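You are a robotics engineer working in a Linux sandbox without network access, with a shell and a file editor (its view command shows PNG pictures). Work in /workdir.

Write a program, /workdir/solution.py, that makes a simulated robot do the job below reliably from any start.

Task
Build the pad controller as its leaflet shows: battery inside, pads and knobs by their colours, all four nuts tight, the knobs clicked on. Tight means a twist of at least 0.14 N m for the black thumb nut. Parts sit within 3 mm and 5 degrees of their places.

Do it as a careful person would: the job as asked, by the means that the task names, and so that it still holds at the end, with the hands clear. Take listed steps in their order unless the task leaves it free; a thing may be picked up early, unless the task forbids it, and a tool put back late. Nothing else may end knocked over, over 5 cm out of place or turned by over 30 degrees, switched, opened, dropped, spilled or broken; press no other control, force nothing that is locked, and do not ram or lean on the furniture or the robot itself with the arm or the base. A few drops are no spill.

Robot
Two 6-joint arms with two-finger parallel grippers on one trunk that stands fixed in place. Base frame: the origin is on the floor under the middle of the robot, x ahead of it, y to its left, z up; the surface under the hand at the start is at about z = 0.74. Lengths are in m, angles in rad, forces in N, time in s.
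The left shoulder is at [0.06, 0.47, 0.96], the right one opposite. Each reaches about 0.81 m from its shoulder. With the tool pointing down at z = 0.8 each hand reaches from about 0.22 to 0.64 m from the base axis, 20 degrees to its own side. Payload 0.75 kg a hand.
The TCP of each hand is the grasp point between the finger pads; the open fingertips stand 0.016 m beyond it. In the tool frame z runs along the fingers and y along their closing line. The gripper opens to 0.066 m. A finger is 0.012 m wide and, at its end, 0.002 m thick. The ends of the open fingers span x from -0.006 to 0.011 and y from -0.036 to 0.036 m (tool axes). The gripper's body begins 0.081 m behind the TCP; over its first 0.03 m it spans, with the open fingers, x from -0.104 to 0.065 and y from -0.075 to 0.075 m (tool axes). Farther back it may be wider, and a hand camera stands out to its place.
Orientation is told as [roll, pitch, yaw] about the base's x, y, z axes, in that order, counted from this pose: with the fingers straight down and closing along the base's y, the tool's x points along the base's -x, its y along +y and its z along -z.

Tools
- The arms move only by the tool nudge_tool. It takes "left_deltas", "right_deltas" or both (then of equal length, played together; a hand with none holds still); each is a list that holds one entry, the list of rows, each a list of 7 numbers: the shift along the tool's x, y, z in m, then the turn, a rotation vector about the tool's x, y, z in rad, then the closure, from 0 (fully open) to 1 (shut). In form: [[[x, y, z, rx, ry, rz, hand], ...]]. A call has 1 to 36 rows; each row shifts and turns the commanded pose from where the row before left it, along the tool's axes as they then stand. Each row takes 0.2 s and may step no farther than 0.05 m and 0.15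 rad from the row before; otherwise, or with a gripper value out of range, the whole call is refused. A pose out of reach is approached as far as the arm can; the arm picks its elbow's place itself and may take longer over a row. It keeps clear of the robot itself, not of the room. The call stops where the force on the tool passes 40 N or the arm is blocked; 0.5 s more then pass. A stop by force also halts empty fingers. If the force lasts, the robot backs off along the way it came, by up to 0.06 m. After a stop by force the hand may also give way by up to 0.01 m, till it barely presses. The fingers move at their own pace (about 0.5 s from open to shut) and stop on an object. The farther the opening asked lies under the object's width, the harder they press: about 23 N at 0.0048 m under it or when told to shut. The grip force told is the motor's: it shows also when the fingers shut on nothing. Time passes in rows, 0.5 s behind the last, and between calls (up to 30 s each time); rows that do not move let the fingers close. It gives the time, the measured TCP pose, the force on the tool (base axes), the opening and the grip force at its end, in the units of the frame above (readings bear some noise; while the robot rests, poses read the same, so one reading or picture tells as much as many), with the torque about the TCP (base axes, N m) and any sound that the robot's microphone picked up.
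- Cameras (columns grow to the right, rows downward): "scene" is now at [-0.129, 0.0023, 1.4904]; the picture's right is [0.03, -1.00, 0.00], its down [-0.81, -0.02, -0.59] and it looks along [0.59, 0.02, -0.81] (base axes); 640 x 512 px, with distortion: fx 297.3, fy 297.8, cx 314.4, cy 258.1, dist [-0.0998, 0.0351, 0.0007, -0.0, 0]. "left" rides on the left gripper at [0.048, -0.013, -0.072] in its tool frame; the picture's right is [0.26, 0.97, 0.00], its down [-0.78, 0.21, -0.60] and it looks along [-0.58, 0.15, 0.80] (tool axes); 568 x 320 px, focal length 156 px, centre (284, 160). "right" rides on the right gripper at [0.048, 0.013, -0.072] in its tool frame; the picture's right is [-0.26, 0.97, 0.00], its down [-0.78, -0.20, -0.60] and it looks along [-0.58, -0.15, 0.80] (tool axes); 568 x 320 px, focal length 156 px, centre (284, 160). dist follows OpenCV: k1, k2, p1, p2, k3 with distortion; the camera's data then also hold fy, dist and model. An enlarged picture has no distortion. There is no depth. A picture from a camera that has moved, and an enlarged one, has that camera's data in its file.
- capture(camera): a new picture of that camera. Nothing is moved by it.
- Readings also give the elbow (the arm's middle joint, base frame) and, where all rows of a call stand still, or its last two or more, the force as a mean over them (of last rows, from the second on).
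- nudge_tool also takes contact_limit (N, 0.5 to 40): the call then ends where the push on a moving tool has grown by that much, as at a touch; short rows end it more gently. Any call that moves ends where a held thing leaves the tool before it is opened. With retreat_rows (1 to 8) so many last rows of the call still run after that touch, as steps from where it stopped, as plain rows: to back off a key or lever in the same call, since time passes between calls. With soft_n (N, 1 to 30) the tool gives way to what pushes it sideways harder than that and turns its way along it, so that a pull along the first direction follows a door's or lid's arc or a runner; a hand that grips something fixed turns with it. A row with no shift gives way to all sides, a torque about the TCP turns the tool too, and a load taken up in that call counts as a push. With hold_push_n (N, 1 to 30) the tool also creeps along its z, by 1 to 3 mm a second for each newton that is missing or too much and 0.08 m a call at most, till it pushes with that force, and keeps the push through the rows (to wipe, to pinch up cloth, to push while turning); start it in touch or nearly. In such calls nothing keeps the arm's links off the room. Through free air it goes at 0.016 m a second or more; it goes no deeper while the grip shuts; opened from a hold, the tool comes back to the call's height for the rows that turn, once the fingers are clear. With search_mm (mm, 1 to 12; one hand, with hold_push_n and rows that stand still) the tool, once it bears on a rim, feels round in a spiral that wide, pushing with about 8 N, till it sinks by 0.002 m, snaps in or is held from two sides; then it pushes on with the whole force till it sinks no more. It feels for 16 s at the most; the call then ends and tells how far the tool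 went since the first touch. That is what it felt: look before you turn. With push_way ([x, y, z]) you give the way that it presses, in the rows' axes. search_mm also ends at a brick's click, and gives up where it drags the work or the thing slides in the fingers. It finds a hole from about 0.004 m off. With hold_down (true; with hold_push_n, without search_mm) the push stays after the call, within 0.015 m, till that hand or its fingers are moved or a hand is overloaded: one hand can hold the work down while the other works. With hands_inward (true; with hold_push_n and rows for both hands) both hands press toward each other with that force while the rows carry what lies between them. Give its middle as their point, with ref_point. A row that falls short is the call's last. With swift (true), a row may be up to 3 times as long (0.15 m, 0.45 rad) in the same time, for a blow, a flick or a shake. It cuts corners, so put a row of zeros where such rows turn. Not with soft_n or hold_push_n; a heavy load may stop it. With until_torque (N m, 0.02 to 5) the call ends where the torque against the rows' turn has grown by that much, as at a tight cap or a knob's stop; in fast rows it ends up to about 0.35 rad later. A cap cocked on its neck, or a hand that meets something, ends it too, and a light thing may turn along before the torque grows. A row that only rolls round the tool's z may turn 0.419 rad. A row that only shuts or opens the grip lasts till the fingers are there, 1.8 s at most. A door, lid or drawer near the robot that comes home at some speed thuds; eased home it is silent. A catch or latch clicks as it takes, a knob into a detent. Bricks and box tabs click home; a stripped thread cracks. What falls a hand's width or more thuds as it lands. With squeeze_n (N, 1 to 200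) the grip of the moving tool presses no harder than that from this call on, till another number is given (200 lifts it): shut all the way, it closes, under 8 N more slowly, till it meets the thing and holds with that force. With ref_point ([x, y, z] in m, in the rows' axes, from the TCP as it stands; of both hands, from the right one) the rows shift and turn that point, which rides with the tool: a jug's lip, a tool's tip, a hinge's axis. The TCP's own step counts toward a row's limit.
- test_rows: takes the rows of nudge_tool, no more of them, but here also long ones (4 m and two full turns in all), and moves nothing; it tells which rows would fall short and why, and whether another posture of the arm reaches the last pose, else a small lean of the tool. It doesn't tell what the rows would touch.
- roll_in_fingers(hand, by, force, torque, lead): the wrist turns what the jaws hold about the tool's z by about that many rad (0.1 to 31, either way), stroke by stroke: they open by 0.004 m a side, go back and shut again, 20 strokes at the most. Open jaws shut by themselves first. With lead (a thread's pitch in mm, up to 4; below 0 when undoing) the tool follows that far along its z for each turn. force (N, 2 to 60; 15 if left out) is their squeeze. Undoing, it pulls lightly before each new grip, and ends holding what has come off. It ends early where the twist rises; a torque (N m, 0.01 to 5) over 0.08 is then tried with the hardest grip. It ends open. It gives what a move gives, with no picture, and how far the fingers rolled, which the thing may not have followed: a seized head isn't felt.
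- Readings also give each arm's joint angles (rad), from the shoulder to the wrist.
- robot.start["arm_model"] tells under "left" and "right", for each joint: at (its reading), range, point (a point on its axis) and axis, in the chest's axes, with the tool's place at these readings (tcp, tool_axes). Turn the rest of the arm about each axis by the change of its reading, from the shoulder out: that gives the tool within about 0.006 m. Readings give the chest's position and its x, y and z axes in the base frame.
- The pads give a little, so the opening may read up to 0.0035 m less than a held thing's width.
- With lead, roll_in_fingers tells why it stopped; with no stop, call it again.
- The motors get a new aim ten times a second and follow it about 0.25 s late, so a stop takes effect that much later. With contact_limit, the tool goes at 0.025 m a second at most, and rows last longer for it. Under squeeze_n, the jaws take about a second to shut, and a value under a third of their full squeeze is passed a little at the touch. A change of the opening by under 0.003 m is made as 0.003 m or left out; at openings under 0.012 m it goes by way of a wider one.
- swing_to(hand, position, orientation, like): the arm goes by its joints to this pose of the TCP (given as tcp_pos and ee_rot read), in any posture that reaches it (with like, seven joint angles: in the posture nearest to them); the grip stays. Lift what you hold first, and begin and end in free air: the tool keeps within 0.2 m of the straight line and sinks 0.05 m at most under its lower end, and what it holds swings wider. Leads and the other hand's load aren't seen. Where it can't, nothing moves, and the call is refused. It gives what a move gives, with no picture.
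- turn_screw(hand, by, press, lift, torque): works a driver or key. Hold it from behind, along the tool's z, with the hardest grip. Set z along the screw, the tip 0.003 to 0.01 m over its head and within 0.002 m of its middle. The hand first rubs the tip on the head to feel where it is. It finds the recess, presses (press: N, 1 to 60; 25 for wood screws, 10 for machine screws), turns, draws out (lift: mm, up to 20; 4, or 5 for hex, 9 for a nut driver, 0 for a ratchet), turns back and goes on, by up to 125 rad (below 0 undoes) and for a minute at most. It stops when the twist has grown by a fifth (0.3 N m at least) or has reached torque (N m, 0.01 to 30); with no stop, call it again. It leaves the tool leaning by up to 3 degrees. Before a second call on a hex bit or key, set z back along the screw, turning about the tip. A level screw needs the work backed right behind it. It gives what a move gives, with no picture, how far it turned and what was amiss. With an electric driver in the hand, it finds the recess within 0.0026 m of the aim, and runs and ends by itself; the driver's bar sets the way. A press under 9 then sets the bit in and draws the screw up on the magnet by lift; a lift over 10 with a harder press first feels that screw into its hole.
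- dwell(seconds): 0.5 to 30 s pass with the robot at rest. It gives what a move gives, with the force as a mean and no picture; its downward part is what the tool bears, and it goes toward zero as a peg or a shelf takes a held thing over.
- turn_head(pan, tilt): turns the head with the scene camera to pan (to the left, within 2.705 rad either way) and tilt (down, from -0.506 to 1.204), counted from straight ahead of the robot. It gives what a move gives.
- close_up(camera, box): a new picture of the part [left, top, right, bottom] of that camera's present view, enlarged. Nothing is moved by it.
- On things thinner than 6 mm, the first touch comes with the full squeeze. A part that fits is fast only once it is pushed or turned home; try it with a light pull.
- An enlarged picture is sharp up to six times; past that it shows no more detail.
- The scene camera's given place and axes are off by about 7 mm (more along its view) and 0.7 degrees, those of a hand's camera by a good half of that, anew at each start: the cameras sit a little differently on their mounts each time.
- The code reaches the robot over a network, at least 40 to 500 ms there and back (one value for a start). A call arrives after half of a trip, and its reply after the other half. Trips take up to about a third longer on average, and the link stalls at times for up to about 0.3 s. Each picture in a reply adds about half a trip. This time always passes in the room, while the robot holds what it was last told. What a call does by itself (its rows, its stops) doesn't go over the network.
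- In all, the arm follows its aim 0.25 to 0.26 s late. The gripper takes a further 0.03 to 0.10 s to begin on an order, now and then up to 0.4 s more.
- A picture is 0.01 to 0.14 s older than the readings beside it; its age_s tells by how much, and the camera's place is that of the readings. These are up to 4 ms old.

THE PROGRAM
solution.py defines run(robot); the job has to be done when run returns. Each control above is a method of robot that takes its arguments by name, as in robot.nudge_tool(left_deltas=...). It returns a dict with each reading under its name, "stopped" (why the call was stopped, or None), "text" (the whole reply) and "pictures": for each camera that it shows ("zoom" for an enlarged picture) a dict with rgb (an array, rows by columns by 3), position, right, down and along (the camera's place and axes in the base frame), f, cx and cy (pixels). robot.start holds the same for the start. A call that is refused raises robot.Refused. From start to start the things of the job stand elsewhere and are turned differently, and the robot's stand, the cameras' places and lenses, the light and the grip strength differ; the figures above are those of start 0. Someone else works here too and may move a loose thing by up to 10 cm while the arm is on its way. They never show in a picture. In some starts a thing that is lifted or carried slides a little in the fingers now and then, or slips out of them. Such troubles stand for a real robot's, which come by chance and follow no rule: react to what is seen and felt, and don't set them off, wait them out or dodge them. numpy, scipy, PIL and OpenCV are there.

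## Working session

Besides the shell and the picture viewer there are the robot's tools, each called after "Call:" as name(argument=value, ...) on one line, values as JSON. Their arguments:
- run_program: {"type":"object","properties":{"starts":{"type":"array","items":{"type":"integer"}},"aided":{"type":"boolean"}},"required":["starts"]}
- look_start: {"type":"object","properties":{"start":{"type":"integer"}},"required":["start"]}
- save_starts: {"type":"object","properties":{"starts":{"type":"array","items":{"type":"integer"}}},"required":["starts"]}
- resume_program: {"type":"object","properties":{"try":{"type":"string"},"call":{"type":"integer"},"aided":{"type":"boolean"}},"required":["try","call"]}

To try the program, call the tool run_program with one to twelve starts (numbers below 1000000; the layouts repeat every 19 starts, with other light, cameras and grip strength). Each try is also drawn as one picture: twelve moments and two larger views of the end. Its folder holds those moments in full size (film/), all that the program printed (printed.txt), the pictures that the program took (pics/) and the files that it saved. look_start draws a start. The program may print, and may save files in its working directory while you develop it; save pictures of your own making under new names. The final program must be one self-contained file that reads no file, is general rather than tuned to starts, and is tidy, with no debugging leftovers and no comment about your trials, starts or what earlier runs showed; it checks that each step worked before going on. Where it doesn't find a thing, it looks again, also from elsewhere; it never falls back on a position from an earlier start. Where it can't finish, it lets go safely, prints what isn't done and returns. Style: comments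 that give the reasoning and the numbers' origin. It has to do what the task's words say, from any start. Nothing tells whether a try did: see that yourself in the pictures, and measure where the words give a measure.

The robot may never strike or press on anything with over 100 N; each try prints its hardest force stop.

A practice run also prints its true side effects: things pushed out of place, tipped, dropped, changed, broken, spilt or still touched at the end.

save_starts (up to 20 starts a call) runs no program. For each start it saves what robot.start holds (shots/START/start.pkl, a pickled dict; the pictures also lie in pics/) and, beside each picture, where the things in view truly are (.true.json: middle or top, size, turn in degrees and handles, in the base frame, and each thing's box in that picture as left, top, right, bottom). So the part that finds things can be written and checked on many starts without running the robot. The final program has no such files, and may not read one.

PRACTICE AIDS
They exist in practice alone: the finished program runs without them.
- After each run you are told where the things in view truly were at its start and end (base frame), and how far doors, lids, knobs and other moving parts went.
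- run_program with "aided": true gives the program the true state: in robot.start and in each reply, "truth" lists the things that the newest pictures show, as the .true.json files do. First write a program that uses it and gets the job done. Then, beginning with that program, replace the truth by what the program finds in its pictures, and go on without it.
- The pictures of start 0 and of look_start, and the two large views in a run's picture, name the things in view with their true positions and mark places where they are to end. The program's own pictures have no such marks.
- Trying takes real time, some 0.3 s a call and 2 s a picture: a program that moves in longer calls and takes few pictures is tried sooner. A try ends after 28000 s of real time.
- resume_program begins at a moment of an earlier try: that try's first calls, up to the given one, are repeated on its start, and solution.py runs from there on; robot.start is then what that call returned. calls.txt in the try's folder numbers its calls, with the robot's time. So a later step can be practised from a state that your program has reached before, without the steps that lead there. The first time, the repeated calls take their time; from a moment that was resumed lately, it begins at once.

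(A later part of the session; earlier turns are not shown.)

```bash
cd /workdir && cat dev/src/75_planning.py dev/src/80_job.py
```

```text
# ---------------------------------------------------------------------------------------------
# Planning. Pointing straight down, the hands don't reach the case where it stands, and they share
# only a small patch of the bench. So the case is first brought nearer, hands may lean, and a part
# that one hand can't take all the way is set down where the other can.
# ---------------------------------------------------------------------------------------------

UPRIGHT_REACH, LEANING_REACH = 0.578, 0.66  # from a shoulder, with the elbow still well bent
LEANS = np.array([0, 10, -10, 20, -20, 28, -28, 36, -36]) * DEG


class Grip:
    """A way to hold a part: the fingertips meet at `spot` (mm) and lean about their closing line."""

    def __init__(self, spot, yaw, lean, width, cost=0.0, centred=False):
        pinch = (TIP - [0, 0, 4 * MM]) * [not centred, 1, 1]
        self.tool = pose(rot_z(yaw * DEG) @ rot_y(lean) @ DOWNWARD, np.array(spot) * MM) @ pose(at=-pinch)
        self.tool[2, 3] += (4 * np.cos(lean) + 5 * abs(np.sin(lean)) - 4) * MM  # the tips' corners go no lower
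        self.lean, self.width = lean, width * MM
        self.cost = cost + (lean / (30 * DEG)) ** 2


def grips_of(kind):
    """Places as (spot, yaw, width, cost); the cost grows with the lever that the weight gets."""
    if kind is CASE:
        places = [((x, side * 70.6, 22), 0, 2.8, abs(x) / 60) for side in (-1, 1) for x in (-50, -25, 0, 25, 50)]
        places += [((side * 98.6, y, 22), 90, 2.8, 0.3 + abs(y) / 60) for side in (-1, 1) for y in (-25, 0, 25)]
    elif kind is BOARD:
        places = [((x, 45, 6.6), 0, 12.3, abs(x) / 30) for x in (-29, 0, 29)] + [((0, 45, 6.6), 90, 12.3, 1.5)]
    elif kind is PLATE:
        places = [((x, -20, 2), 0, 15, 0.2) for x in (-18, 18)] + [((x, 2, 2), 90, 7, abs(x) / 50) for x in (-36, 0, 36)]
    else:
        places = [((0, 0, {'battery': 10, 'pad': 9, 'nut': 9, 'knob': 7.5}[kind.name]), 0, kind.size[1] / MM, 0)]
    return [Grip(spot, yaw + more, lean, width, cost, centred=kind is NUT and lean == 0)
            for spot, yaw, width, cost in places for more in ((0, 180) if kind.turns == 1 else (0,)) for lean in LEANS]


def outline_points(outline, spacing):
    return np.vstack([np.linspace(a, b, 1 + int(norm(b - a) / spacing), endpoint=False)
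                      for a, b in zip(outline, np.roll(outline, -1, 0))])


def hand_points(gap, spacing=4 * MM):
    """Points all round the fingers, and round the gripper's body as the task gives it."""
    rings = [level(rectangle(0.169, 0.15, -0.0195), -0.078), level(rectangle(0.04, 0.07, 0.048), -0.066)]
    for corners in hand_shape(gap).solids:
        rings += [corners[4:] + share * (corners[:4] - corners[4:]) for share in (0, 0.05, 0.1, 0.16, 0.25, 0.4, 0.6)]
    return np.vstack([outline_points(ring, spacing) for ring in rings])


def depth_in(heights, tools, points):
    """How deep the deepest of the points is in the things on the bench, for each tool pose."""
    spots = points @ np.swapaxes(tools[..., :3, :3], -1, -2) + tools[..., None, :3, 3]
    return (heights[cells(spots)] - spots[..., 2]).max(-1)


class Move:
    """One hand takes a part, whose pose counts as `start`, and puts it at `goal`."""

    def __init__(self, cost, arm, grip, start, goal):
        self.cost, self.arm, self.grip, self.start, self.goal = cost, arm, grip, start, goal


class Planner:
    def __init__(self, bench, arms):
        self.bench, self.arms = bench, arms

    @staticmethod
    def strain(arm, kind, grips, at, heights=None, spare=0.0):
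        """The cost of holding a part at `at`, by (..., variant, grip); infinite where it can't be."""
        tools = (at[..., None, :, :] @ kind.variants)[..., None, :, :] @ np.array([grip.tool for grip in grips])
        room = np.minimum(arm.room(tools), arm.room(raised(tools, 0.045)) + 0.03)
        cost = np.where(room > 0, ramp(room, 0.3, 0) ** 2 + [grip.cost / 2 for grip in grips], np.inf)
        if heights is not None:
            for k, grip in enumerate(grips):
                depth = depth_in(heights, tools[:, k], hand_points(grip.width + 2 * spare))
                cost[:, k] += np.where(depth > 0, 3 + depth / MM, 0)
            # The camera should be on the side where there is more of a large thing to see.
            cost -= 2 * dot(tools[..., :3, 0], at[:3, 3] - tools[..., :3, 3]) * kind.large
        return cost, tools

    def ends(self, arm, part, grips, goal, into_case):
        heights = self.bench.heights(part, 1.5 * MM)
        first, first_tools = self.strain(arm, part.kind, grips, part.at, heights, PICK_SPARE)
        last, last_tools = self.strain(arm, part.kind, grips, goal, heights if into_case and part.kind is not PLATE else None,
                                       RELEASE_SPARE)
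        if into_case:
            last += 0.5 - 5 * dot(last_tools[..., :3, 0], self.bench.case.at[:3, 3] - goal[:3, 3])
            if part.kind.round:  # nuts are turned and knobs pushed along the fingers
                last[:, [grip.lean != 0 for grip in grips]] = np.inf
        return first, last, arm.joints_for(first_tools)[..., 5], arm.joints_for(last_tools)[..., 5]

    def direct(self, part, goal, into_case):
        """The best way to take a part to its goal in one go, or None."""
        grips, moves = grips_of(part.kind), []
        for arm in self.arms:
            first, last, first_roll, last_roll = self.ends(arm, part, grips, goal, into_case)
            cost = first[:, None] + last + 0.05 * np.abs(first_roll[:, None] - last_roll)
            i, j, k = np.unravel_index(cost.argmin(), cost.shape)
            variants = part.kind.variants
            moves.append(Move(cost[i, j, k], arm, grips[k], part.at @ variants[i], goal @ variants[j]))
        best = min(moves, key=lambda move: move.cost)
        return best if np.isfinite(best.cost) else None

    def free_poses(self, part, reserved):
        """Poses on the bench at which the part has room, and how much more room than it needs."""
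        free = np.uint8(self.bench.ground & (self.bench.heights(part, 0) < TABLE + MM))
        for corners in reserved:
            paint(free, corners, 0)
        clearance = cv2.distanceTransform(free, cv2.DIST_L2, 3) * CELL
        step = 0.02 if part.kind.turns > 1 else 0.025
        yaws = np.arange(0, 360 / part.kind.turns, 30) * DEG
        poses = np.array([upright(x, y, TABLE, yaw) for x in np.arange(0.28, 0.62, step)
                          for y in np.arange(-0.4, 0.4, step) for yaw in yaws])
        spare = clearance[cells(footprints(poses, part.kind))].min(-1) - (0.008 if part.kind.large else 0.016)
        return poses[spare > 0], spare[spare > 0]

    def by_way_of(self, part, goal, into_case, reserved=()):
        """The best move to a free place from which one more move gets the part to its goal."""
        case = self.bench.case
        unseen = [] if part is case else [np.vstack([case.corners, case.corners + [0.04, 0, 0]])]
        poses, spare = self.free_poses(part, [*reserved, *unseen])
        grips = grips_of(part.kind)
        there, onward = np.full((2, len(poses)), np.inf)
        for arm in self.arms:
            first, last = (cost.min(0) for cost in self.ends(arm, part, grips, goal, into_case)[:2])
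            for k in np.flatnonzero(np.isfinite(np.minimum(first, last))):
                cost = self.strain(arm, part.kind, grips[k:k + 1], poses)[0].min((1, 2), initial=np.inf)
                there, onward = np.minimum(there, first[k] + cost), np.minimum(onward, cost + last[k])
        way = norm(poses[:, :3, 3] - part.at[:3, 3]) + norm(poses[:, :3, 3] - goal[:3, 3])
        cost = there + onward + way + 0.7 * ramp(spare, 0.02, 0)
        if not np.isfinite(cost).any():
            return None
        move = self.direct(part, poses[cost.argmin()], False)
        move.cost = cost.min()
        return move

    def next_move(self, part, goal, into_case):
        """The move to make now, and whether it ends at the goal."""
        direct = self.direct(part, goal, into_case)
        if direct and direct.cost < 3.5:
            return direct, True
        detour = self.by_way_of(part, goal, into_case)
        if not direct and not detour:
            raise Trouble(f'no hand can get the {part.kind} to its place')
        if direct and (not detour or direct.cost < detour.cost + 1.5):
            return direct, True
        return detour, False

    def stretch(self, points):
        """How far points are from each shoulder, over the ground."""
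        return np.array([norm((points - apply(arm.base(arm.errors.value), arm.shoulder))[..., :2]) for arm in self.arms])

    def in_the_way(self, case_poses, part):
        local = (part.middle - case_poses[..., None, :3, 3]) @ case_poses[..., :3, :3]
        beyond = norm(np.maximum(np.abs(local[..., 0, :2]) - CASE.size[:2] / 2, 0))
        return beyond < norm(part.kind.size[:2]) / 2 + 0.014

    def awkwardness(self, poses, leeway=0.0):
        """For poses of the case, roughly how many hand-overs the rest of the job would take."""
        cost = np.zeros(len(poses))
        for slot in (slot for slot in self.bench.slots if slot.filled is None):
            spot = slot.at[:3, 3] + [0, 0.045 * (slot.kind is BOARD), 0]
            over = self.stretch(poses[:, :3, :3] @ spot + poses[:, :3, 3])
            over -= UPRIGHT_REACH if slot.kind.round else LEANING_REACH - 0.03 * slot.kind.large
            cost += np.where(over.min(0) > leeway, np.inf, 0.3 * ramp(over.min(0), -0.03, 0))
            places = [part.middle for part in self.bench.loose if part.kind.name == slot.kind.name]
            if places:
                nearer = self.stretch(np.mean(places, 0)).argmin()
                cost += (4 if slot.kind.large else 0.6) * ramp(over[nearer], -0.04, 0.01)
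        return cost

    def working_place(self):
        """Where to put the case so that every step is in reach and little has to be cleared."""
        case = self.bench.case
        poses = np.array([upright(x, y, TABLE, yaw) for x in np.arange(0.32, 0.54, 0.01)
                          for y in np.arange(-0.24, 0.2, 0.015) for yaw in np.arange(0, 360, 10) * DEG])
        cost = self.awkwardness(poses)
        poses, cost = poses[np.isfinite(cost)], cost[np.isfinite(cost)]
        clearance = cv2.distanceTransform(np.uint8(self.bench.ground), cv2.DIST_L2, 3) * CELL
        spare = clearance[cells(footprints(poses, CASE))].min(-1)
        cost += np.where(spare > 0.006, ramp(spare, 0.03, 0), np.inf)
        cost += sum(0.8 * self.in_the_way(poses, part) for part in self.bench.loose if not part.kind.large)
        cost += 0.6 * np.abs(wrap(np.arctan2(poses[:, 1, 0], poses[:, 0, 0]) - yaw_of(case.at)))
        cost += 3 * norm(poses[:, :3, 3] - case.at[:3, 3])
        for part, offset in [(case, pose())] + [(part, slot.at) for slot in self.bench.slots
                                                for part in self.bench.loose if part.kind is slot.kind and part.kind.large]:
            best = np.argsort(cost)[:600]
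            poses, cost = poses[best], cost[best]
            grips, carry = grips_of(part.kind), np.full(len(poses), 6.0)
            for arm in self.arms:
                first = self.strain(arm, part.kind, grips, part.at)[0]
                carry = np.minimum(carry, (first + self.strain(arm, part.kind, grips, poses @ offset)[0]).min((1, 2)))
            cost += carry
        if not np.isfinite(cost).any():
            raise Trouble('there is no room for the case within reach')
        return poses[cost.argmin()]


def footprints(poses, kind):
    grid = np.array([[x, y, 0] for x in np.linspace(-0.5, 0.5, 3 + 10 * kind.large)
                     for y in np.linspace(-0.5, 0.5, 3 + 6 * kind.large)]) * kind.size
    return grid @ np.swapaxes(poses[:, :3, :3], 1, 2) + poses[:, None, :3, 3]


PICK_SPARE, RELEASE_SPARE = 4.5 * MM, 2.2 * MM  # between each open finger and the part


# ---------------------------------------------------------------------------------------------
# The job.
# ---------------------------------------------------------------------------------------------

class Job:
    def __init__(self, robot):
        self.robot = robot
        self.arms = [Arm(robot, side) for side in SHOULDERS]
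        self.bench = Bench(robot)
        self.planner = Planner(self.bench, self.arms)
        self.load, self.held = None, None  # the part in a hand, and its pose in the tool's axes

    # Getting about

    @staticmethod
    def rest_of(arm):
        return pose(DOWNWARD, arm.shoulder + [0.3, 0, 0.04])  # outside the head's view of the kit

    def park(self, arms):
        for arm in arms:
            if norm(arm.tool[:3, 3] - self.rest_of(arm)[:3, 3]) > 0.04:
                self.travel(arm, self.rest_of(arm))

    def travel(self, arm, goal):
        """Up, across and down, no higher than it takes to clear what lies between."""
        points = hand_points(max(arm.gap, (1 - arm.closure) * WIDEST), 0.012)
        if self.load:
            points = np.vstack([points, footprints(self.held[None], self.load.kind)[0]])
        start = arm.tool
        tools = np.array([start] + [arm.tool_at(q) for q in arm.line(start, goal, 0.06)])
        needed = tools[:, 2, 3] + depth_in(self.bench.heights(self.load, 0.009), tools, points)
        height = needed.max() + (0.012 if self.load else 0.02)
        first, last = (raised(end, max(0, height - end[2, 3])) for end in (start, goal))
        arm.move(first, first, last, last, goal, speed=0.14 if self.load else 0.19)

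    # Looking

    def calibrate(self, arm):
        """Look at the own fingers, then at the nearest sheet with the wrist turned all ways."""
        for gap in (0.04, 0.02):
            arm.fingers_to(gap)
            arm.learn_fingers()
        sheets = [part for part in self.bench.loose if part.kind.large] or [self.bench.case]
        part = min(sheets, key=lambda part: norm(part.middle - arm.shoulder))
        outward = unit((part.middle - arm.shoulder) * [1, 1, 0])
        facing, learnt = rot_z(np.arctan2(outward[1], outward[0])), 0
        for roll, lean, side in ((0, 10, 0), (1.2, 0, 15), (2.4, 20, -10), (0.3, 30, -10), (-1.2, 0, -15),
                                 (-2.4, 15, 10), (-0.3, -10, 10)):
            for more in range(0, 40, 4):
                turn = facing @ rot_y(-(lean + more / 2) * DEG) @ rot_x(side * DEG) @ rot_z(roll) @ DOWNWARD
                at = part.middle - turn @ [0.02, 0, 0.1 if learnt else 0.14] - outward * more * 2.5 * MM
                if arm.room(pose(turn, at)) > 0.05:
                    break
            else:
                continue
            arm.open_to(WIDEST)
            self.travel(arm, pose(turn, at))
            if np.trace(arm.errors.doubt(arm.eye_in_hand, pose(at=TIP))[:3, :3]) > (0.5 * MM) ** 2:
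                arm.learn_fingers()
            learnt += arm.learn_joints(part.shape, part.at)
        self.park([arm])
        if learnt < 3:
            raise Trouble(f"the {arm.side} hand's camera didn't find the {part.kind}")

    def covers(self, arm, but=None):
        near = [part for part in self.bench.parts if part is not but and part is not self.load
                and norm(part.middle - arm.tool[:3, 3]) < 0.08 + part.kind.size[0]]
        carried = [(self.load.shape, arm.tool @ self.held, MM)] if self.load and but is not self.load else []
        return [arm.cover, *carried, *((part.shape, part.at, MM) for part in near)]

    def sight(self, arm, part):
        """Measure with the hand's camera where a resting part is; tells whether it was there."""
        large = part.kind.large
        view = arm.view(apply(arm.tool, WIDE_FRAME) if large else framed(part.corners, 0.014))
        noise = level_spread(part.at, [3, 3, 0.8], [0.25, 0.25, 0 if part.kind.round else 1.5 if large else 4])
        covers = self.covers(arm, part)
        found = fit(view, part.shape, part.at, noise + arm.errors.doubt(arm.eye, part.at), covers, 4000)
        if found.support < 0.55:
            return False
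        seen = inverse(view.at) @ found.at
        if part is self.bench.case and self.bench.slots[1].filled is not None:
            arm.errors.learn(arm.eye, upright(*found.at[:2, 3], TABLE, yaw_of(found.at)), found,
                             spread([100, 100, 1], [0.25, 0.25, 30]))
        part.at = arm.eye(arm.errors.value) @ seen
        return True

    def sight_load(self, arm):
        """Measure how the part sits in the fingers, where it can slide and pivot but hardly more."""
        kind, guess = self.load.kind, arm.tool @ self.held
        view = arm.view(apply(arm.tool, WIDE_FRAME) if kind.large else framed(apply(guess, kind.corners), 0.008))
        to_part = adjoint(inverse(self.held) @ pose(at=TIP))
        for doubt in (spread([1.5, 0.3, 1.5], [1.5, 3, 1.5]), spread([4, 0.5, 4], [4, 12, 4])):
            found = fit(view, self.load.shape, guess, to_part @ doubt @ to_part.T, [arm.cover], 6000)
            if found.support > 0.6:
                self.held = inverse(arm.tool) @ found.at
                self.load.at = found.at
                return
        raise Trouble(f'the {kind} is not in the fingers as it should be')

    # Taking and putting

    def pick(self, part, move):
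        arm, grip = move.arm, move.grip
        self.park(other for other in self.arms if other is not arm)
        part.at = move.start
        arm.open_to(WIDEST if part.kind.large else grip.width + 0.02)
        self.travel(arm, raised(part.at @ grip.tool, 0.04))
        if not self.sight(arm, part):
            raise Trouble(f'the {part.kind} is no longer where it was')
        goal = part.at @ grip.tool
        arm.open_to(max(0.013, grip.width + 2 * PICK_SPARE))
        arm.settle(raised(goal, 0.022 if part.kind is CASE else 0.016), 1.5 * MM)
        arm.settle(raised(goal, 0.003), 0.6 * MM)
        arm.move(goal, touching=True)
        arm.fingers_to(0)
        if not -4 * MM < arm.gap - grip.width < 3 * MM:
            raise Trouble(f'the fingers closed to {arm.gap / MM:.0f} mm on the {part.kind}')
        self.load, self.held = part, inverse(arm.tool) @ part.at
        self.held[1, 3] -= apply(self.held @ grip.tool, TIP)[1]  # the fingers centre it
        arm.move(raised(goal, 0.025), speed=0.06)
        self.sight_load(arm)

    def lower(self, arm, goal, give):
        """Feel down to the goal until the tool lags by `give`; tells how far over the goal it is."""
        over = arm.tool[2, 3] - goal[2, 3]
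        for height in np.linspace(over, -MM, 2 + int(abs(over) / (3 * MM)))[1:]:
            arm.move(raised(goal, height), touching=True)
            over = arm.tool[2, 3] - goal[2, 3]
            if over - height > give:
                break
        return over

    def release(self, arm, spare=RELEASE_SPARE):
        self.load.at = arm.tool @ self.held
        self.load = None
        arm.fingers_to(max(0.013, arm.gap + 2 * spare + 2 * MM))
        arm.move(raised(arm.tool, 0.02), raised(arm.tool, 0.04), speed=0.06)

    def tool_for(self, arm, at):
        goal = at @ inverse(self.held)
        if arm.room(goal) < -0.13:
            raise Trouble(f'the {self.load.kind} sits so in the fingers that its place is out of reach')
        return goal

    def set_down(self, arm, at):
        part = self.load
        self.travel(arm, raised(self.tool_for(arm, at), 0.015))
        self.sight_load(arm)
        goal = self.tool_for(arm, at)
        arm.settle(raised(goal, 0.004), 2 * MM)
        self.lower(arm, goal, 2 * MM)
        self.release(arm, PICK_SPARE)
        arm.fingers_to(WIDEST if part.kind.large else 0.04)
        if not self.sight(arm, part):
            raise Trouble(f"the {part.kind} didn't stay where it was set down")

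    def mount(self, arm, slot, at):
        """`at` is the slot's pose in the case, in the variant that suits the grip."""
        case, kind, part = self.bench.case, slot.kind, self.load
        self.travel(arm, raised(self.tool_for(arm, case.at @ at), slot.entry + 0.01))
        self.sight_load(arm)
        if not self.sight(arm, case) and not kind.large:
            raise Trouble('the case is no longer where it was')
        goal = self.tool_for(arm, case.at @ at)
        points = apply(self.held, kind.corners[:4])
        arm.settle(raised(goal, slot.entry + 0.005), 1.2 * MM, points)
        arm.settle(raised(goal, slot.entry + 0.002), 0.4 * MM, points)
        stop = {'plate': 0.009, 'nut': slot.entry - 0.004}.get(kind.name, 0)
        self.lower(arm, raised(goal, stop), 3.5 * MM)
        if kind is NUT:
            for _ in range(5):
                reply = arm.read(self.robot.roll_in_fingers(hand=arm.side, by=31, torque=0.2, lead=1))
                arm.aim, arm.closure = arm.joints, 1 - arm.gap / WIDEST
                if 'tight' in reply['text'] or reply['stopped']:
                    break
        elif kind.name == 'knob':
            arm.follow([arm.aim] * 12, hold_push_n=26)
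            arm.move(raised(arm.tool, 0.004))
        self.release(arm)
        arm.fingers_to(WIDEST)
        self.sight(arm, case)
        if not self.sight(arm, part):
            raise Trouble(f'the {kind} is not in its place')
        miss = twist_between(case.at @ at, part.at)
        if norm(miss[:3]) > 0.003:
            raise Trouble(f'the {kind} sits {norm(miss[:3]) / MM:.1f} mm off its place')
        self.bench.loose.remove(part)
        self.bench.fill(slot, at)

    # The steps

    def bring(self, part, goal, slot=None):
        for _ in range(4):
            move, last = self.planner.next_move(part, goal, slot is not None)
            in_case = inverse(self.bench.case.at) @ move.goal
            self.pick(part, move)
            if last and slot:
                self.mount(move.arm, slot, in_case)
            else:
                self.set_down(move.arm, move.goal)
            if last:
                return
        raise Trouble(f'the {part.kind} gets no nearer to its place')

    def look_round(self):
        self.park(self.arms)
        self.bench.survey()

    def bring_case_near(self):
        bench, planner = self.bench, self.planner
        place = planner.working_place()
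        lane = np.vstack([framed(apply(at, CASE.corners), 0.012) for at in (place, bench.case.at)])
        for part in list(bench.loose):
            if not part.kind.large and planner.in_the_way(place, part):
                slot = next(slot for slot in bench.slots if slot.kind is part.kind)
                move = planner.by_way_of(part, place @ slot.at, False, [lane])
                if not move:
                    raise Trouble(f'there is no room to put the {part.kind} aside')
                self.pick(part, move)
                self.set_down(move.arm, move.goal)
        self.bring(bench.case, place)
        self.look_round()

    def part_for(self, slot):
        """Pair places and parts of one kind from right to left, so that few have to change hands."""
        def across(other):
            return (self.bench.case.at @ other.at)[1, 3]
        parts = sorted((part for part in self.bench.loose if part.kind is slot.kind), key=lambda part: part.at[1, 3])
        if not parts:
            raise Trouble(f'no {slot.kind} is to be seen')
        rank = sum(across(other) < across(slot) for other in self.bench.slots
                   if other.kind is slot.kind and other.filled is None)
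        return parts[min(rank, len(parts) - 1)]

    def step(self, slot):
        if not np.isfinite(self.planner.awkwardness(self.bench.case.at[None], 0.012)[0]):
            self.bring_case_near()
        self.bring(self.part_for(slot), self.bench.case.at @ slot.at, slot)
        if slot.kind.large:
            self.look_round()

    def recover(self):
        for arm in self.arms:
            if arm.closure == 1:
                self.load = None
                arm.fingers_to(arm.gap + 0.01)
        self.look_round()

    def prepare(self):
        for arm in self.arms:
            arm.move(self.rest_of(arm))
        self.bench.survey()
        for arm in self.arms:
            self.calibrate(arm)

    def build(self):
        for slot in self.bench.slots:
            for _ in range(2):
                if slot.filled is not None:
                    break
                try:
                    self.step(slot)
                except Trouble as trouble:
                    print(f'Trying again, as {trouble}.')
                    self.recover()
            if slot.filled is None:
                return


def run(robot):
    job = Job(robot)
    job.prepare()
    job.build()
```

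```bash
cd /workdir && cat dev/build.py dev/traced.py dev/tail.py dev/show.py dev/tools.py dev/rec.py dev/t_detect.py; ls runs | tail -20; ls dev
```

```text
"""build.py: dev/sol.py only.  build.py dev [stop=N] [resume=statefile] [exp=file]: traced solution.py.  build.py final"""
import glob,sys,os
src=''.join(open(f).read() for f in sorted(glob.glob('/workdir/dev/src/*.py')))
open('/workdir/dev/sol.py','w').write(src)
o=dict(a.split('=') for a in sys.argv[2:])
tail=f"\nSTOP_AT={o.get('stop',99)}\nRESUME={o.get('resume') and os.path.abspath(o['resume'])!r}\n"+open('/workdir/dev/traced.py').read()+open('/workdir/dev/tail.py').read()+(open(o['exp']).read() if 'exp' in o else '')
head="import os\nos.environ['OPENBLAS_NUM_THREADS']='1'\n"
open('/workdir/dev/soldev.py','w').write(head+src+tail)
if len(sys.argv)>1: open('/workdir/solution.py','w').write(src if sys.argv[1]=='final' else head+src+tail)
compile(src+tail,'s','exec')
TRACE_IN=[]; TRACE_OUT=[]


# ======================= development only: tracing and resuming =======================
import pickle, time, os, sys, traceback, io
cv2.setNumThreads(1)
np.set_printoptions(precision=1, suppress=True, linewidth=220)
class _Dev: n=0; pic=0; depth=0; truth=None; t=0
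_D=_Dev()
def _log(*a):
    print(f'{_D.n:4d} {_D.t:6.0f}','  '*_D.depth+' '.join(str(x) for x in a),file=_D.txt,flush=True)
def _p(T): return f'({T[0,3]*1e3:.1f} {T[1,3]*1e3:.1f} {T[2,3]*1e3-740:.1f} y{yaw_of(T if T[2,2]>0 else T[:3,:3]@DOWNWARD)/DEG:.1f} t{min(tilt_of(T),np.pi-tilt_of(T))/DEG:.1f})'
def _s(x):
    if isinstance(x,np.ndarray): return _p(x) if x.shape==(4,4) else f'arr{x.shape}'
    if isinstance(x,Part): return f'{x.kind}{_p(x.at)}'
    if isinstance(x,Arm): return x.side
    if isinstance(x,Slot): return f'slot {x.kind} {x.at[:2,3]*1e3}'
    if isinstance(x,Fit): return f'fit{_p(x.at)} s{x.support:.2f}'
    if isinstance(x,Move): return f'move {x.arm.side} c{x.cost:.1f} lean{x.grip.lean/DEG:.0f} at{apply(x.grip.tool,TIP)*1e3} gy{yaw_of(x.grip.tool[:3,:3]@DOWNWARD)/DEG:.0f} ->{_p(x.goal)}'
    if isinstance(x,(float,np.floating)): return f'{x*1e3:.2f}'
    if isinstance(x,tuple): return ' '.join(map(_s,x))
    if isinstance(x,(Kind,bool,np.bool_,str,int)) or x is None: return str(x)
    return '.'
class _Rec:
    def __init__(s,robot): s._r=robot; s.start=robot.start; s.Refused=robot.Refused; s._f=open('log.pkl','wb')
    def __getattr__(s,name):
        f=getattr(s._r,name)
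        def g(**kw):
            t=time.time(); _D.n+=1
            r=f(**kw); _D.t=r.get('time',_D.t)
            q={k:v for k,v in r.items() if k!='pictures'}
            q['pictures']={c:{k:v for k,v in p.items() if k!='rgb'} for c,p in r.get('pictures',{}).items()}
            if q['pictures']: _D.pic+=1; _D.truth=r.get('truth'); _D.cam=kw.get('camera')
            pickle.dump((_D.n,name,kw,q,time.time()-t),s._f); s._f.flush()
            odd={k:v for k,v in q.items() if k not in _D.keys and k!='truth' and 'allow a turn' not in k and 'mean' not in k}
            if r.get('stopped') or (odd and not q['pictures']): _log('!!',name,r.get('stopped'),odd)
            return r
        return g
def _trace(cls,name,extra=None,enter=False):
    if not hasattr(cls,name): return
    f=getattr(cls,name)
    def g(self,*a,**k):
        args=' '.join(_s(x) for x in a)
        if enter: _log('>',name,args); _D.depth+=1
        n=_D.n; c=time.process_time()
        try: r=f(self,*a,**k)
        except Trouble as t:
            if not hasattr(t,'told'): t.told=1; _log('TROUBLE',name,t)
            raise
        finally: _D.depth-=enter
        c=time.process_time()-c
        if not enter or extra: _log(name,'' if enter else args,'=',_s(r),extra(self,*a) if extra else '',f'[{_D.n-n} calls]' if _D.n-n>1 else '',f'[{c:.1f} cpu]' if c>1 else '')
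        return r
    setattr(cls,name,g)
def _true(part):
    if not _D.truth: return ''
    c=[t for t in _D.truth if t['name'].endswith(part.kind.name) and norm(t['centre']-part.middle)<0.05]
    if not c: return ''
    t=min(c,key=lambda t:norm(t['centre']-part.middle)); return f"true-est {(t['centre']-part.middle)*1e3} y{t['yaw']} t{t['tilt']}"
def _held(s,a,*r):
    h=s.held; return f'held tip-in-part {apply(inverse(h),TIP)*1e3} up-in-tool {np.arcsin(h[:2,2])/DEG} gap {a.gap*1e3:.1f} {_true(s.load)}' if s.load else ''
_fit=fit
def fit(view,shape,guess,covariance,covers=(),*a,**k):
    r=_fit(view,shape,guess,covariance,covers,*a,**k)
    fr=sys._getframe(1); who=fr.f_code.co_qualname
    if 'try_small' not in who:
        o=Outline(view,shape,r.at,covers,700)
        pickle.dump((view.pic,who,r.support,o.pixels.astype('f4'),view.at,guess,covariance,r.at),_D.fits); _D.fits.flush()
        _log(f'  fit#{view.pic} {who.split(".")[-1]} s{r.support:.2f} L{r.length*1e3:.0f} d{twist_between(guess,r.at)/np.r_[[MM]*3,[DEG]*3]}')
    return r
_vi=View.__init__
def _vinit(s,*a): _vi(s,*a); s.pic=_D.pic
View.__init__=_vinit
for _n in 'calibrate pick set_down mount bring_case_near step recover look_round'.split()+TRACE_IN: _trace(Job,_n,enter=True)
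for _n in TRACE_OUT: _trace(Job,_n)
_trace(Job,'sight',lambda s,a,p,*r:_p(p.at)+' '+_true(p)); _trace(Job,'sight_load',_held)
_trace(Job,'lower',lambda s,a,*r:f'F{a.force} tool{_p(a.tool)}')
_trace(Arm,'settle'); _trace(Arm,'fingers_to',lambda s,*a:f'gap {s.gap*1e3:.1f} tool{_p(s.tool)}')
_trace(Arm,'learn_fingers'); _trace(Arm,'learn_joints')
for _n in ('next_move','working_place','by_way_of'): _trace(Planner,_n)
_trace(Bench,'survey',lambda s,*a:'; '.join(_s(p) for p in s.parts),enter=True)
_KINDS={str(k):k for k in [CASE,BOARD,PLATE,BATTERY,NUT,*PADS.values(),*KNOBS.values()]}
class _P(pickle.Pickler):
    def persistent_id(s,o):
        if isinstance(o,_Rec): return 'robot'
        if isinstance(o,Kind): return 'k:'+str(o)
        if isinstance(o,Shape): return 's:'+next((n for n,k in _KINDS.items() if k.shape is o),'case')
        if isinstance(o,type) and globals().get(o.__name__) is o: return 'c:'+o.__name__
class _U(pickle.Unpickler):
    def persistent_load(s,i): return _D.robot if i=='robot' else _KINDS[i[2:]] if i[0]=='k' else _KINDS[i[2:]].shape if i[0]=='s' else globals()[i[2:]]
def _restore(path):
    job=Job.__new__(Job); job.__dict__.update(_U(open(path,'rb')).load())
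    job.bench.fill(job.bench.slots[0],job.bench.slots[0].filled); return job
class _Stop(Exception): pass
_step=Job.step
def _saving_step(self,slot,*a):
    k=self.bench.slots.index(slot)
    with open(f'state_{_D.n:04d}_slot{k}.pkl','wb') as f: _P(f).dump(self.__dict__)
    if k>=STOP_AT: raise _Stop()
    return _step(self,slot,*a)
Job.step=_saving_step
_run=run
def run(robot):
    _D.txt=open('trace.txt','w'); _D.fits=open('fits.pkl','wb'); _D.keys=set(robot.start); _D.robot=robot=_Rec(robot); t=time.time()
    try:
        if RESUME:
            _D.n=int(os.path.basename(RESUME).split('_')[1]); job=_restore(RESUME)
            (globals().get('experiment') or Job.build)(job)
        else: _run(robot)
    except _Stop: pass
    except Exception: _log(traceback.format_exc()); print(traceback.format_exc()[-700:])
    print(f'calls {_D.n} pics {_D.pic} real {time.time()-t:.0f} cpu {time.process_time():.0f}')
"""show.py rundir cols width pic# ... : pictures with the fitted edges (green good, red poor) -> /tmp/a.png ; 'N-' = without overlay"""
import sys,pickle; sys.path.insert(0,'/workdir/dev')
from tools import *
def files(d): return sorted([f for f in glob.glob(d+'/pics/*.png') if not os.path.basename(f).startswith('000')],key=lambda f:int(os.path.basename(f).split('_')[0]))
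def fits(d):
    out=[]
    with open(d+'/fits.pkl','rb') as f:
        while True:
            try: out.append(pickle.load(f))
            except Exception: return out
def shown(d,a):
    fs=files(d); k=int(a.rstrip('-')); n=sum(1 for x in load(d) if x[3]['pictures'])
    im=cv2.imread(fs[k-1+len(fs)-n]); im=cv2.resize(np.uint8((im/255)**.7*255),None,fx=2,fy=2,interpolation=cv2.INTER_CUBIC)
    F={ (f[1],round(float(len(f[3]))/150)):f for f in fits(d) if f[0]==k}.values()
    if not a.endswith('-'):
        for f in F:
            for p in f[3]: cv2.circle(im,tuple(int(x) for x in np.round(((p+.5)*2-.5)*16)),20,(255,0,255) if f[2]>.6 else (0,0,255),-1,cv2.LINE_AA,4)
    cv2.putText(im,f'{d.split("start")[-1]} #{k} '+' '.join(f'{f[2]:.2f}' for f in F),(8,36),0,1.2,(255,255,0),2); return im
if __name__=='__main__':
    d=sys.argv[1]; ims=[]
    for a in sys.argv[4:]:
        if '/' in a: d=a
        else: ims.append(shown(d,a))
    sheet(ims,int(sys.argv[2]),w=int(sys.argv[3]))
import sys,glob,json,os
os.environ['OPENBLAS_NUM_THREADS']='1'
sys.path.insert(0,'/workdir/dev')
from sol import *
from rec import load
np.set_printoptions(precision=2,suppress=True,linewidth=200)
def campose(p): 
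    U,_,V=np.linalg.svd(np.array([p['right'],p['down'],p['along']]).T); return pose(U@V,p['position'])
def pics(d):
    """list of (call no, name, kw, reply, picture dict with file)"""
    L=load(d); fs=sorted([f for f in glob.glob(d+'/pics/*.png') if not os.path.basename(f).startswith('000')],key=lambda f:int(os.path.basename(f).split('_')[0]))
    out=[]; last=L[0][3]
    for n,name,kw,r,dt in L[1:]:
        if 'left_joint angles' in r: last=r
        if name in('capture','close_up'):
            p=dict(list(r['pictures'].values())[0]); p['file']=fs[len(out)]; out.append((n,name,kw,{**last,**r},p))
    return out
def view(p,at=None): return View({**p,'rgb':cv2.imread(p['file'])[...,::-1]},np.eye(4) if at is None else at)
def draw(v,items,S=2,im=None,col=(0,0,255)):
    if im is None: im=cv2.resize(np.uint8((v.rgb[...,::-1]/255)**.7*255),None,fx=S,fy=S,interpolation=cv2.INTER_CUBIC)
    for sh,at,cov in items:
        o=Outline(v,sh,at,cov,2000)
        for p in o.pixels: cv2.circle(im,tuple(int(x) for x in np.round(((p+.5)*S-.5)*16)),12,col,-1,cv2.LINE_AA,4)
    return im
def sheet(ims,cols,f='/tmp/a.png',w=None):
    if w: ims=[cv2.resize(i,(w,int(i.shape[0]*w/i.shape[1])),interpolation=cv2.INTER_AREA) for i in ims]
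    h=max(i.shape[0] for i in ims); w=max(i.shape[1] for i in ims)
    W=np.zeros((h*((len(ims)+cols-1)//cols),w*cols,3),'u1')
    for k,i in enumerate(ims): W[h*(k//cols):h*(k//cols)+i.shape[0],w*(k%cols):w*(k%cols)+i.shape[1]]=i
    cv2.imwrite(f,W)
def tool(r,h):
    a=r[h+'_ee_rot']; return pose(rot_z(a[2])@rot_y(a[1])@rot_x(a[0])@np.diag([-1.,1,-1]),r[h+'_tcp_pos'])
U6=np.r_[[MM]*3,[DEG]*3]
def bundle(groups,names,D,widths=(4,3,2,1.5,1,1,.8),pri=2.0):
    """groups: list of dict(at, guess, cov, views=[(view, builder(D), covers)]); refines D[names] and at."""
    for w in widths:
        H=np.eye(len(names))/pri**2; g=np.zeros(len(names)); back=[]; cache={}
        for G in groups:
            A=[];B=[];r=[];W=[]
            for v,b,cov in G['views']:
                if b not in cache: cache[b]=[b(D)]+[b({**D,n:D[n]+1e-3}) for n in names]
                S=cache[b]; o=Outline(v,S[0],G['at'],cov,1500)
                if o.count<8: continue
                J=[]
                for s in S[1:]:
                    o2=Outline(v,s,G['at'],cov,1500)
                    j=dot(o2.pixels-o.pixels,o.normals)/1e-3 if o2.count==o.count else np.zeros(o.count)
                    J.append(np.where(abs(j)<100,j,0))
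                i,off,rat=o.candidates(v,int(2*w+2))
                vo=rat**2*np.exp(-.5*(off/w)**2); sh=vo/(np.bincount(i,vo,o.count)[i]+.15)*o.weights[i]
                A.append(np.einsum('ni,nij->nj',o.normals,o.flow)[i]);B.append(np.array(J).T[i]);r.append(off);W.append(sh/w**2)
            if not A: back.append(None); continue
            A,B,r,W=map(np.concatenate,(A,B,r,W)); P=np.linalg.inv(G['cov'])
            Haa=A.T@(A*W[:,None])+P; Hab=A.T@(B*W[:,None]); ga=A.T@(W*r)+P@twist_between(G['at'],G['guess'])
            H+=B.T@(B*W[:,None])-Hab.T@np.linalg.solve(Haa,Hab); g+=B.T@(W*r)-Hab.T@np.linalg.solve(Haa,ga); back.append((Haa,Hab,ga))
        d=np.linalg.solve(H,g)
        for n,x in zip(names,d): D[n]+=x
        for G,b in zip(groups,back):
            if b: G['at']=moved(G['at'],np.linalg.solve(b[0],b[2]-b[1]@d))
    print({n:(round(float(D[n]),2),round(float(s),2)) for n,s in zip(names,np.sqrt(np.diag(np.linalg.inv(H))))})
import pickle, time
class Rec:
    """Dev proxy: logs all calls and replies (without pixels)."""
    def __init__(s, robot):
        s._r=robot; s.start=robot.start; s.Refused=robot.Refused; s.n=0
        s._f=open('log.pkl','wb'); s._dump('start',{},robot.start,0)
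    def _dump(s,name,kw,r,dt):
        q={k:v for k,v in r.items() if k!='pictures'}
        q['pictures']={c:{k:v for k,v in p.items() if k!='rgb'} for c,p in r.get('pictures',{}).items()}
        pickle.dump((s.n,name,kw,q,dt),s._f); s._f.flush()
    def __getattr__(s,name):
        f=getattr(s._r,name)
        def g(**kw):
            t=time.time(); s.n+=1; r=f(**kw); s._dump(name,kw,r,time.time()-t); return r
        return g
def load(d):
    out=[]
    with open(d+'/log.pkl','rb') as f:
        while True:
            try: out.append(pickle.load(f))
            except Exception: break
    return out
import sys; sys.path.insert(0,'dev')
import time
from tools import *
KINDS=[BATTERY,NUT,*PADS.values(),*KNOBS.values()]
ims=[]
for s in (19,20,21,22,23,24,26,30,32,34):
    P=pics(f'runs/006_start{s}'); T=P[0][3]['truth']; C=campose(P[1][4])
    t=time.time(); plan=Plan([view(p[4],C) for p in P[1:4]]); t1=time.time()
    L=[]; txt=''
    for kind,z,k,cov0 in ((CASE,.74,5,spread([4,4,6],[.7,.7,2])),(BOARD,.75,6,spread([4,4,8],[6,6,3])),(PLATE,.758,7,spread([3,3,6],[.7,.7,2]))):
        v=view(P[k][4],C)
        for g in plan.large_guesses(kind,z):
            ray=np.r_[unit(apply(inverse(g),C[:3,3])),0,0,0]
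            cov=cov0.copy(); cov[2,2]=1e-6; cov+=np.outer(ray,ray)*.02**2
            f=fit(v,kind.shape,g,cov,budget=4000); f=fit(v,kind.shape,plan.gold_end_first(f.at) if kind is CASE else f.at,spread(2,.7))
            tr=[x for x in T if x['name'].endswith(kind.name)][0]
            txt+=f' {kind} {f.support:.2f}/{wrap(yaw_of(f.at)-tr["yaw"]*DEG)/DEG:.0f}'
            if f.support>.7: L.append(Part(kind,f.at)); break
    t2=time.time(); S=plan.small_parts(KINDS,L); t3=time.time()
    print(s,txt,np.array([t1-t,t2-t1,t3-t2])); print('    ',len(S),' '.join(f'{p.kind.colour[:3]}{p.kind.name[0]}{p.support*100:.0f}' for p in sorted(S,key=lambda p:(p.kind.name,p.kind.colour))))
    im=np.uint8(np.clip(np.exp((plan.tones+[4.5,0,0])@np.linalg.inv(TONE_AXES).T)-10,0,255))[...,::-1].copy()
    b=plan.bare(L+S); im[b]=im[b]*.6+[0,90,0]
    for p in L+S:
        i,j=cells(plan.lifted(p.middle,TABLE)); cv2.circle(im,(int(j),int(i)),3 if p.kind.name=='knob' else 12,(0,0,255),1)
    ims.append(im[::-1,::-1])
sheet(ims[:9],3,w=620)
002_start1
003_start0
004_start0
005_start0
006_start19
006_start20
006_start21
006_start22
006_start23
006_start24
006_start26
006_start30
006_start32
006_start34
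007_start0
008_start0
008_start19
009_start0
010_start0
__pycache__
build.py
kin.py
mont.py
pm.py
rec.py
show.py
sol.py
soldev.py
src
t_cal.py
t_detect.py
tail.py
tools.py
traced.py
```

```bash
cd /workdir && ls runs/010_start0; tail -90 runs/010_start0/trace.txt | cut -c1-220
```

```text
calls.txt
film
film.png
fits.pkl
log.pkl
pics
printed.txt
solution.py
state_0049_slot0.pkl
state_0145_slot0.pkl
trace.txt
  99    160       settle (424.9 -11.9 22.5 y-67.1 t19.6) 0.60 = 0.57  [2 calls] 
 100    161       !! nudge_tool None {"right joints allow a turn about the tool's z of": [1.222, -4.887]}
 101    162       !! nudge_tool None {'left_mean force': [-2.18, -0.44, -0.86], 'right_mean force': [-1.39, -1.84, 3.18], "right joints allow a turn about the tool's z of": [1.222, -4.887]}
 101    162       fingers_to 0 = . gap 25.3 tool(425.4 -11.4 20.2 y-66.9 t19.4)  
 102    163       !! nudge_tool None {"right joints allow a turn about the tool's z of": [1.222, -4.887]}
 103    163         fit#36 sight_load s0.75 L162 d[ 0.7 -0.2  0.9 -3.8 -1.4 -0.7]
 103    163       sight_load right = None held tip-in-part [ 1.  -0.3  7.5] up-in-tool [18.5 -3.3] gap 25.3 true-est [-1.4  9.4  1.9] y113.0 t0  
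 103    163     > set_down right (380.0 -325.0 0.0 y-60.0 t0.0)
 104    170       !! nudge_tool None {"right joints allow a turn about the tool's z of": [4.014, -1.92]}
 105    170         fit#37 sight_load s0.74 L199 d[-0.6 -0.3 -0.1 -1.7  3.5  1.4]
 105    170       sight_load right = None held tip-in-part [ 1.2 -0.2  7.6] up-in-tool [21.9 -5. ] gap 25.3 true-est [-1.7  9.3  0.7] y-59.0 t4  
 106    172       !! nudge_tool None {"right joints allow a turn about the tool's z of": [3.84, -2.269]}
 107    172       !! nudge_tool None {"right joints allow a turn about the tool's z of": [3.84, -2.269]}
 107    172       settle (374.6 -318.3 24.9 y118.7 t22.6) 2.00 = 1.01  [2 calls] 
 108    173       !! nudge_tool None {"right joints allow a turn about the tool's z of": [3.84, -2.269]}
 109    174       !! nudge_tool None {"right joints allow a turn about the tool's z of": [3.84, -2.269]}
 109    174       lower right (374.6 -318.3 20.9 y118.7 t22.6) 2.00 = 0.42 F[-1.1 -0.7  7. ] tool(373.6 -320.1 21.3 y118.3 t22.6) [2 calls] 
 110    175       !! nudge_tool None {'left_mean force': [-1.24, -0.3, -0.36], 'right_mean force': [-0.08, -0.08, -0.31], "right joints allow a turn about the tool's z of": [3.84, -2.269]}
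 110    175       fingers_to 36.30 = . gap 36.5 tool(373.3 -320.0 21.1 y118.5 t22.5)  
 111    177       !! nudge_tool None {"right joints allow a turn about the tool's z of": [3.84, -2.094]}
 112    178       !! nudge_tool None {'left_mean force': [-1.01, -0.13, -0.17], 'right_mean force': [0.12, 0.48, -3.29], "right joints allow a turn about the tool's z of": [3.84, -2.094]}
 112    178       fingers_to 40.00 = . gap 40.3 tool(370.4 -322.5 59.9 y118.3 t22.3)  
 113    178         fit#38 sight s0.75 L236 d[ 0.3  1.4 -4.2  0.4  0.  -0.5]
 113    178       sight right battery(379.0 -326.9 0.4 y-60.4 t0.1) = True (380.3 -326.4 -3.8 y-60.9 t0.4) true-est [-2.3  9.5  3.3] y-61.0 t0  
 113    178     next_move case(542.6 -15.9 0.2 y-90.2 t0.1) (370.0 -15.0 0.0 y180.0 t0.0) False = move right c0.9 lean10 at[98.6  0.7 18.9] gy-90 ->(370.0 -15.0 0.0 y180.0 t0.0) True   
 113    178     > pick case(542.6 -15.9 0.2 y-90.2 t0.1) move right c0.9 lean10 at[98.6  0.7 18.9] gy-90 ->(370.0 -15.0 0.0 y180.0 t0.0)
 114    183       !! nudge_tool None {'left_mean force': [-0.99, -0.26, -0.14], 'right_mean force': [-6.48, -5.73, 0.52], "right joints allow a turn about the tool's z of": [5.411, -0.524]}
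 115    183         fit#39 sight s0.83 L805 d[-0.6  0.2  0.9 -0.2  0.1 -0. ]
 115    183       sight right case(542.6 -15.9 0.2 y-90.2 t0.1) = True (542.9 -15.2 1.1 y-90.2 t0.3) true-est [-3.  10.3 -1.3] y-90.0 t0  
 116    184       !! nudge_tool None {"right joints allow a turn about the tool's z of": [5.411, -0.524]}
 117    185       !! nudge_tool None {"right joints allow a turn about the tool's z of": [5.411, -0.524]}
 117    185       settle (536.7 -113.9 56.8 y179.8 t9.7) 1.50 = 1.00  [2 calls] 
 118    186       !! nudge_tool None {"right joints allow a turn about the tool's z of": [5.411, -0.524]}
 119    187       !! nudge_tool None {"right joints allow a turn about the tool's z of": [5.411, -0.524]}
 120    188       !! nudge_tool None {"right joints allow a turn about the tool's z of": [5.411, -0.524]}
 120    188       settle (536.7 -113.9 37.8 y179.8 t9.7) 0.60 = 0.30  [3 calls] 
 121    188       !! nudge_tool None {"right joints allow a turn about the tool's z of": [5.411, -0.524]}
 122    189       !! nudge_tool None {'left_mean force': [-0.65, -0.04, 0.21], 'right_mean force': [-4.89, -4.63, 2.04], "right joints allow a turn about the tool's z of": [5.411, -0.524]}
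 122    189       fingers_to 0 = . gap 2.9 tool(538.2 -112.3 37.2 y179.8 t10.0)  
 123    190       !! nudge_tool None {"right joints allow a turn about the tool's z of": [5.411, -0.524]}
 124    190         fit#40 sight_load s0.83 L530 d[ 1.7  1.6 -5.7  0.3 -3.1 -0.6]
 124    190       sight_load right = None held tip-in-part [98.3  1.8 21.7] up-in-tool [10.  -3.6] gap 3.2 true-est [-2.3 10.2 -1. ] y-90.0 t4  
 124    190     > set_down right (370.0 -15.0 0.0 y180.0 t0.0)
 125    196       !! nudge_tool None {"right joints allow a turn about the tool's z of": [3.316, -2.618]}
 126    196         fit#41 sight_load s0.89 L638 d[ 2.7  2.1 -9.2  0.5 -5.1 -1.2]
 126    196       sight_load right = None held tip-in-part [97.9  1.9 22.2] up-in-tool [ 9.6 -8.7] gap 4.2 true-est [-2.   9.9 -1.8] y179.0 t4  
 127    197       !! nudge_tool None {"right joints allow a turn about the tool's z of": [3.316, -2.793]}
 127    197       settle (269.6 -10.4 41.1 y91.0 t13.0) 2.00 = 1.71   
 128    198       !! nudge_tool None {"right joints allow a turn about the tool's z of": [3.316, -2.793]}
 128    198       lower right (269.6 -10.4 37.1 y91.0 t13.0) 2.00 = 1.41 F[ 2.2  7.7 -5.5] tool(271.3 -11.0 38.5 y91.1 t13.3)  
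 129    199       !! nudge_tool None {'left_mean force': [-0.25, -0.12, -0.02], 'right_mean force': [2.81, 8.43, -3.39], "right joints allow a turn about the tool's z of": [3.316, -2.793]}
 129    199       fingers_to 15.20 = . gap 15.4 tool(272.2 -9.5 42.1 y90.9 t13.1)  
 130    201       !! nudge_tool None {"right joints allow a turn about the tool's z of": [3.316, -2.793]}
 131    202       !! nudge_tool None {'left_mean force': [-0.46, -0.07, -0.28], 'right_mean force': [0.39, 0.05, -3.17], "right joints allow a turn about the tool's z of": [3.316, -2.793]}
 131    202       fingers_to 66.00 = . gap 65.9 tool(273.7 -9.4 89.0 y91.0 t13.4)  
 132    202         fit#42 sight s0.91 L1146 d[ 0.3  0.2 -0.6 -0.1 -0.6 -0.2]
 132    202       sight right case(372.0 -15.2 2.2 y-179.8 t0.4) = True (371.7 -15.4 1.5 y180.0 t0.2) true-est [-2.8  9.5 -1.7] y-180.0 t0  
 132    202     > look_round 
 133    207       !! nudge_tool None {'left_mean force': [-0.39, -0.35, 0.17], 'right_mean force': [-3.71, -0.05, -1.87], "right joints allow a turn about the tool's z of": [2.967, -2.967]}
 133    207       > survey 
 137    207           fit#46 locate s0.94 L1279 d[-0.9  0.4 -2.4  0.1  0.2  0.1]
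 137    207           fit#46 locate s0.94 L1276 d[-0.  0. -0.  0. -0. -0.]
 138    207           fit#47 locate s0.94 L3580 d[ 0.4  0.  -0.6 -0.1 -0.1 -0. ]
 138    207           fit#47 locate s0.94 L3582 d[-0.1  0.   0.1  0.  -0.   0. ]
 139    207           fit#48 locate s0.95 L2978 d[-0.1 -0.5  0.4  0.   0.   0. ]
 139    207           fit#48 locate s0.96 L2978 d[-0. -0.  0.  0.  0.  0.]
 139    207       survey  = None case(372.7 -15.8 -0.9 y-180.0 t0.1); board(480.5 248.0 16.1 y36.6 t2.0); plate(574.5 -282.0 18.2 y-91.5 t0.0); blue pad(289.8 97.8 -0.1 y12.2 t0.2); yellow pad(424.2 107.7 -0.0 y8.6 t0.2)
 139    207   TROUBLE step no battery is to be seen
 139    207 > recover 
 139    207   > look_round 
 139    207     > survey 
 143    207         fit#52 locate s0.95 L1274 d[ 0.5  0.1  0.5  0.   0.  -0. ]
 143    207         fit#52 locate s0.94 L1271 d[ 0.  0.  0.  0. -0. -0.]
 144    207         fit#53 locate s0.94 L3580 d[-0.1  0.   0.2 -0.   0.   0. ]
 144    207         fit#53 locate s0.94 L3580 d[-0.  0.  0.  0.  0.  0.]
 145    207         fit#54 locate s0.96 L2978 d[ 0.1  0.5 -0.3 -0.1  0.  -0. ]
 145    207         fit#54 locate s0.97 L2978 d[ 0.  0. -0.  0. -0.  0.]
 145    207     survey  = None case(372.2 -15.9 -0.4 y-180.0 t0.1); board(480.4 248.0 16.3 y36.6 t2.0); plate(575.0 -282.1 17.9 y-91.5 t0.0); blue pad(289.7 97.8 -0.1 y12.1 t0.2); yellow pad(424.2 107.7 -0.0 y8.6 t0.2); 
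 145    207 > step slot battery [0. 0.]
 145    207   TROUBLE step no battery is to be seen
 145    207 > recover 
 145    207   > look_round 
 145    207     > survey 
 149    207         fit#58 locate s0.95 L1277 d[ 0. -0. -0. -0.  0.  0.]
 149    207         fit#58 locate s0.95 L1272 d[ 0.  0.  0.  0. -0. -0.]
 150    207         fit#59 locate s0.94 L3582 d[ 0.1 -0.  -0.1 -0.  -0.   0. ]
 150    207         fit#59 locate s0.94 L3580 d[-0.  0.  0. -0.  0. -0.]
 151    207         fit#60 locate s0.96 L2978 d[ 0. -0. -0.  0. -0.  0.]
 151    207         fit#60 locate s0.96 L2978 d[ 0.  0. -0. -0. -0.  0.]
 151    207     survey  = None case(372.1 -15.9 -0.4 y-180.0 t0.1); board(480.4 248.0 16.3 y36.6 t2.0); plate(575.0 -282.1 17.9 y-91.5 t0.0); blue pad(289.7 97.8 -0.1 y12.1 t0.2); yellow pad(424.2 107.7 -0.0 y8.6 t0.2); 
```

```bash
cd /workdir && python dev/build.py && grep -n "fit#" runs/010_start0/trace.txt | grep -E "sight" | cut -c1-110; python dev/show.py runs/010_start0 2 900 35- 35 37- 37 38- 38
```

```text
82:  52     96         fit#27 sight s0.91 L124 d[-1.5 -0.5  2.5 -0.2 -0.6  0. ]
97:  63    105         fit#28 sight_load s0.95 L81 d[-0.1  0.1 -0.8 -0.4 -0.7 -0. ]
101:  65    108         fit#29 sight_load s0.97 L81 d[-0.1  0.   0.3 -0.2 -0.5  0. ]
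113:  72    115         fit#30 sight s0.92 L121 d[-0.6 -0.5  0.1 -0.  -0.6 -0. ]
119:  75    127         fit#31 sight s0.88 L111 d[-0.   0.1 -1.6  0.1  0.   0. ]
132:  84    135         fit#32 sight_load s0.92 L86 d[ 0.1  0.1 -0.1 -0.2  1.7 -0.1]
136:  86    141         fit#33 sight_load s0.95 L86 d[-0. -0. -0. -0. -0.  0.]
148:  93    146         fit#34 sight s0.97 L111 d[-0.4 -0.6 -0.3 -0.2  0.9 -0. ]
154:  96    157         fit#35 sight s0.79 L196 d[ 0.4 -0.2 -1.9 -0.1  0.4  0.5]
165: 103    163         fit#36 sight_load s0.75 L162 d[ 0.7 -0.2  0.9 -3.8 -1.4 -0.7]
169: 105    170         fit#37 sight_load s0.74 L199 d[-0.6 -0.3 -0.1 -1.7  3.5  1.4]
182: 113    178         fit#38 sight s0.75 L236 d[ 0.3  1.4 -4.2  0.4  0.  -0.5]
187: 115    183         fit#39 sight s0.83 L805 d[-0.6  0.2  0.9 -0.2  0.1 -0. ]
200: 124    190         fit#40 sight_load s0.83 L530 d[ 1.7  1.6 -5.7  0.3 -3.1 -0.6]
204: 126    196         fit#41 sight_load s0.89 L638 d[ 2.7  2.1 -9.2  0.5 -5.1 -1.2]
215: 132    202         fit#42 sight s0.91 L1146 d[ 0.3  0.2 -0.6 -0.1 -0.6 -0.2]
```

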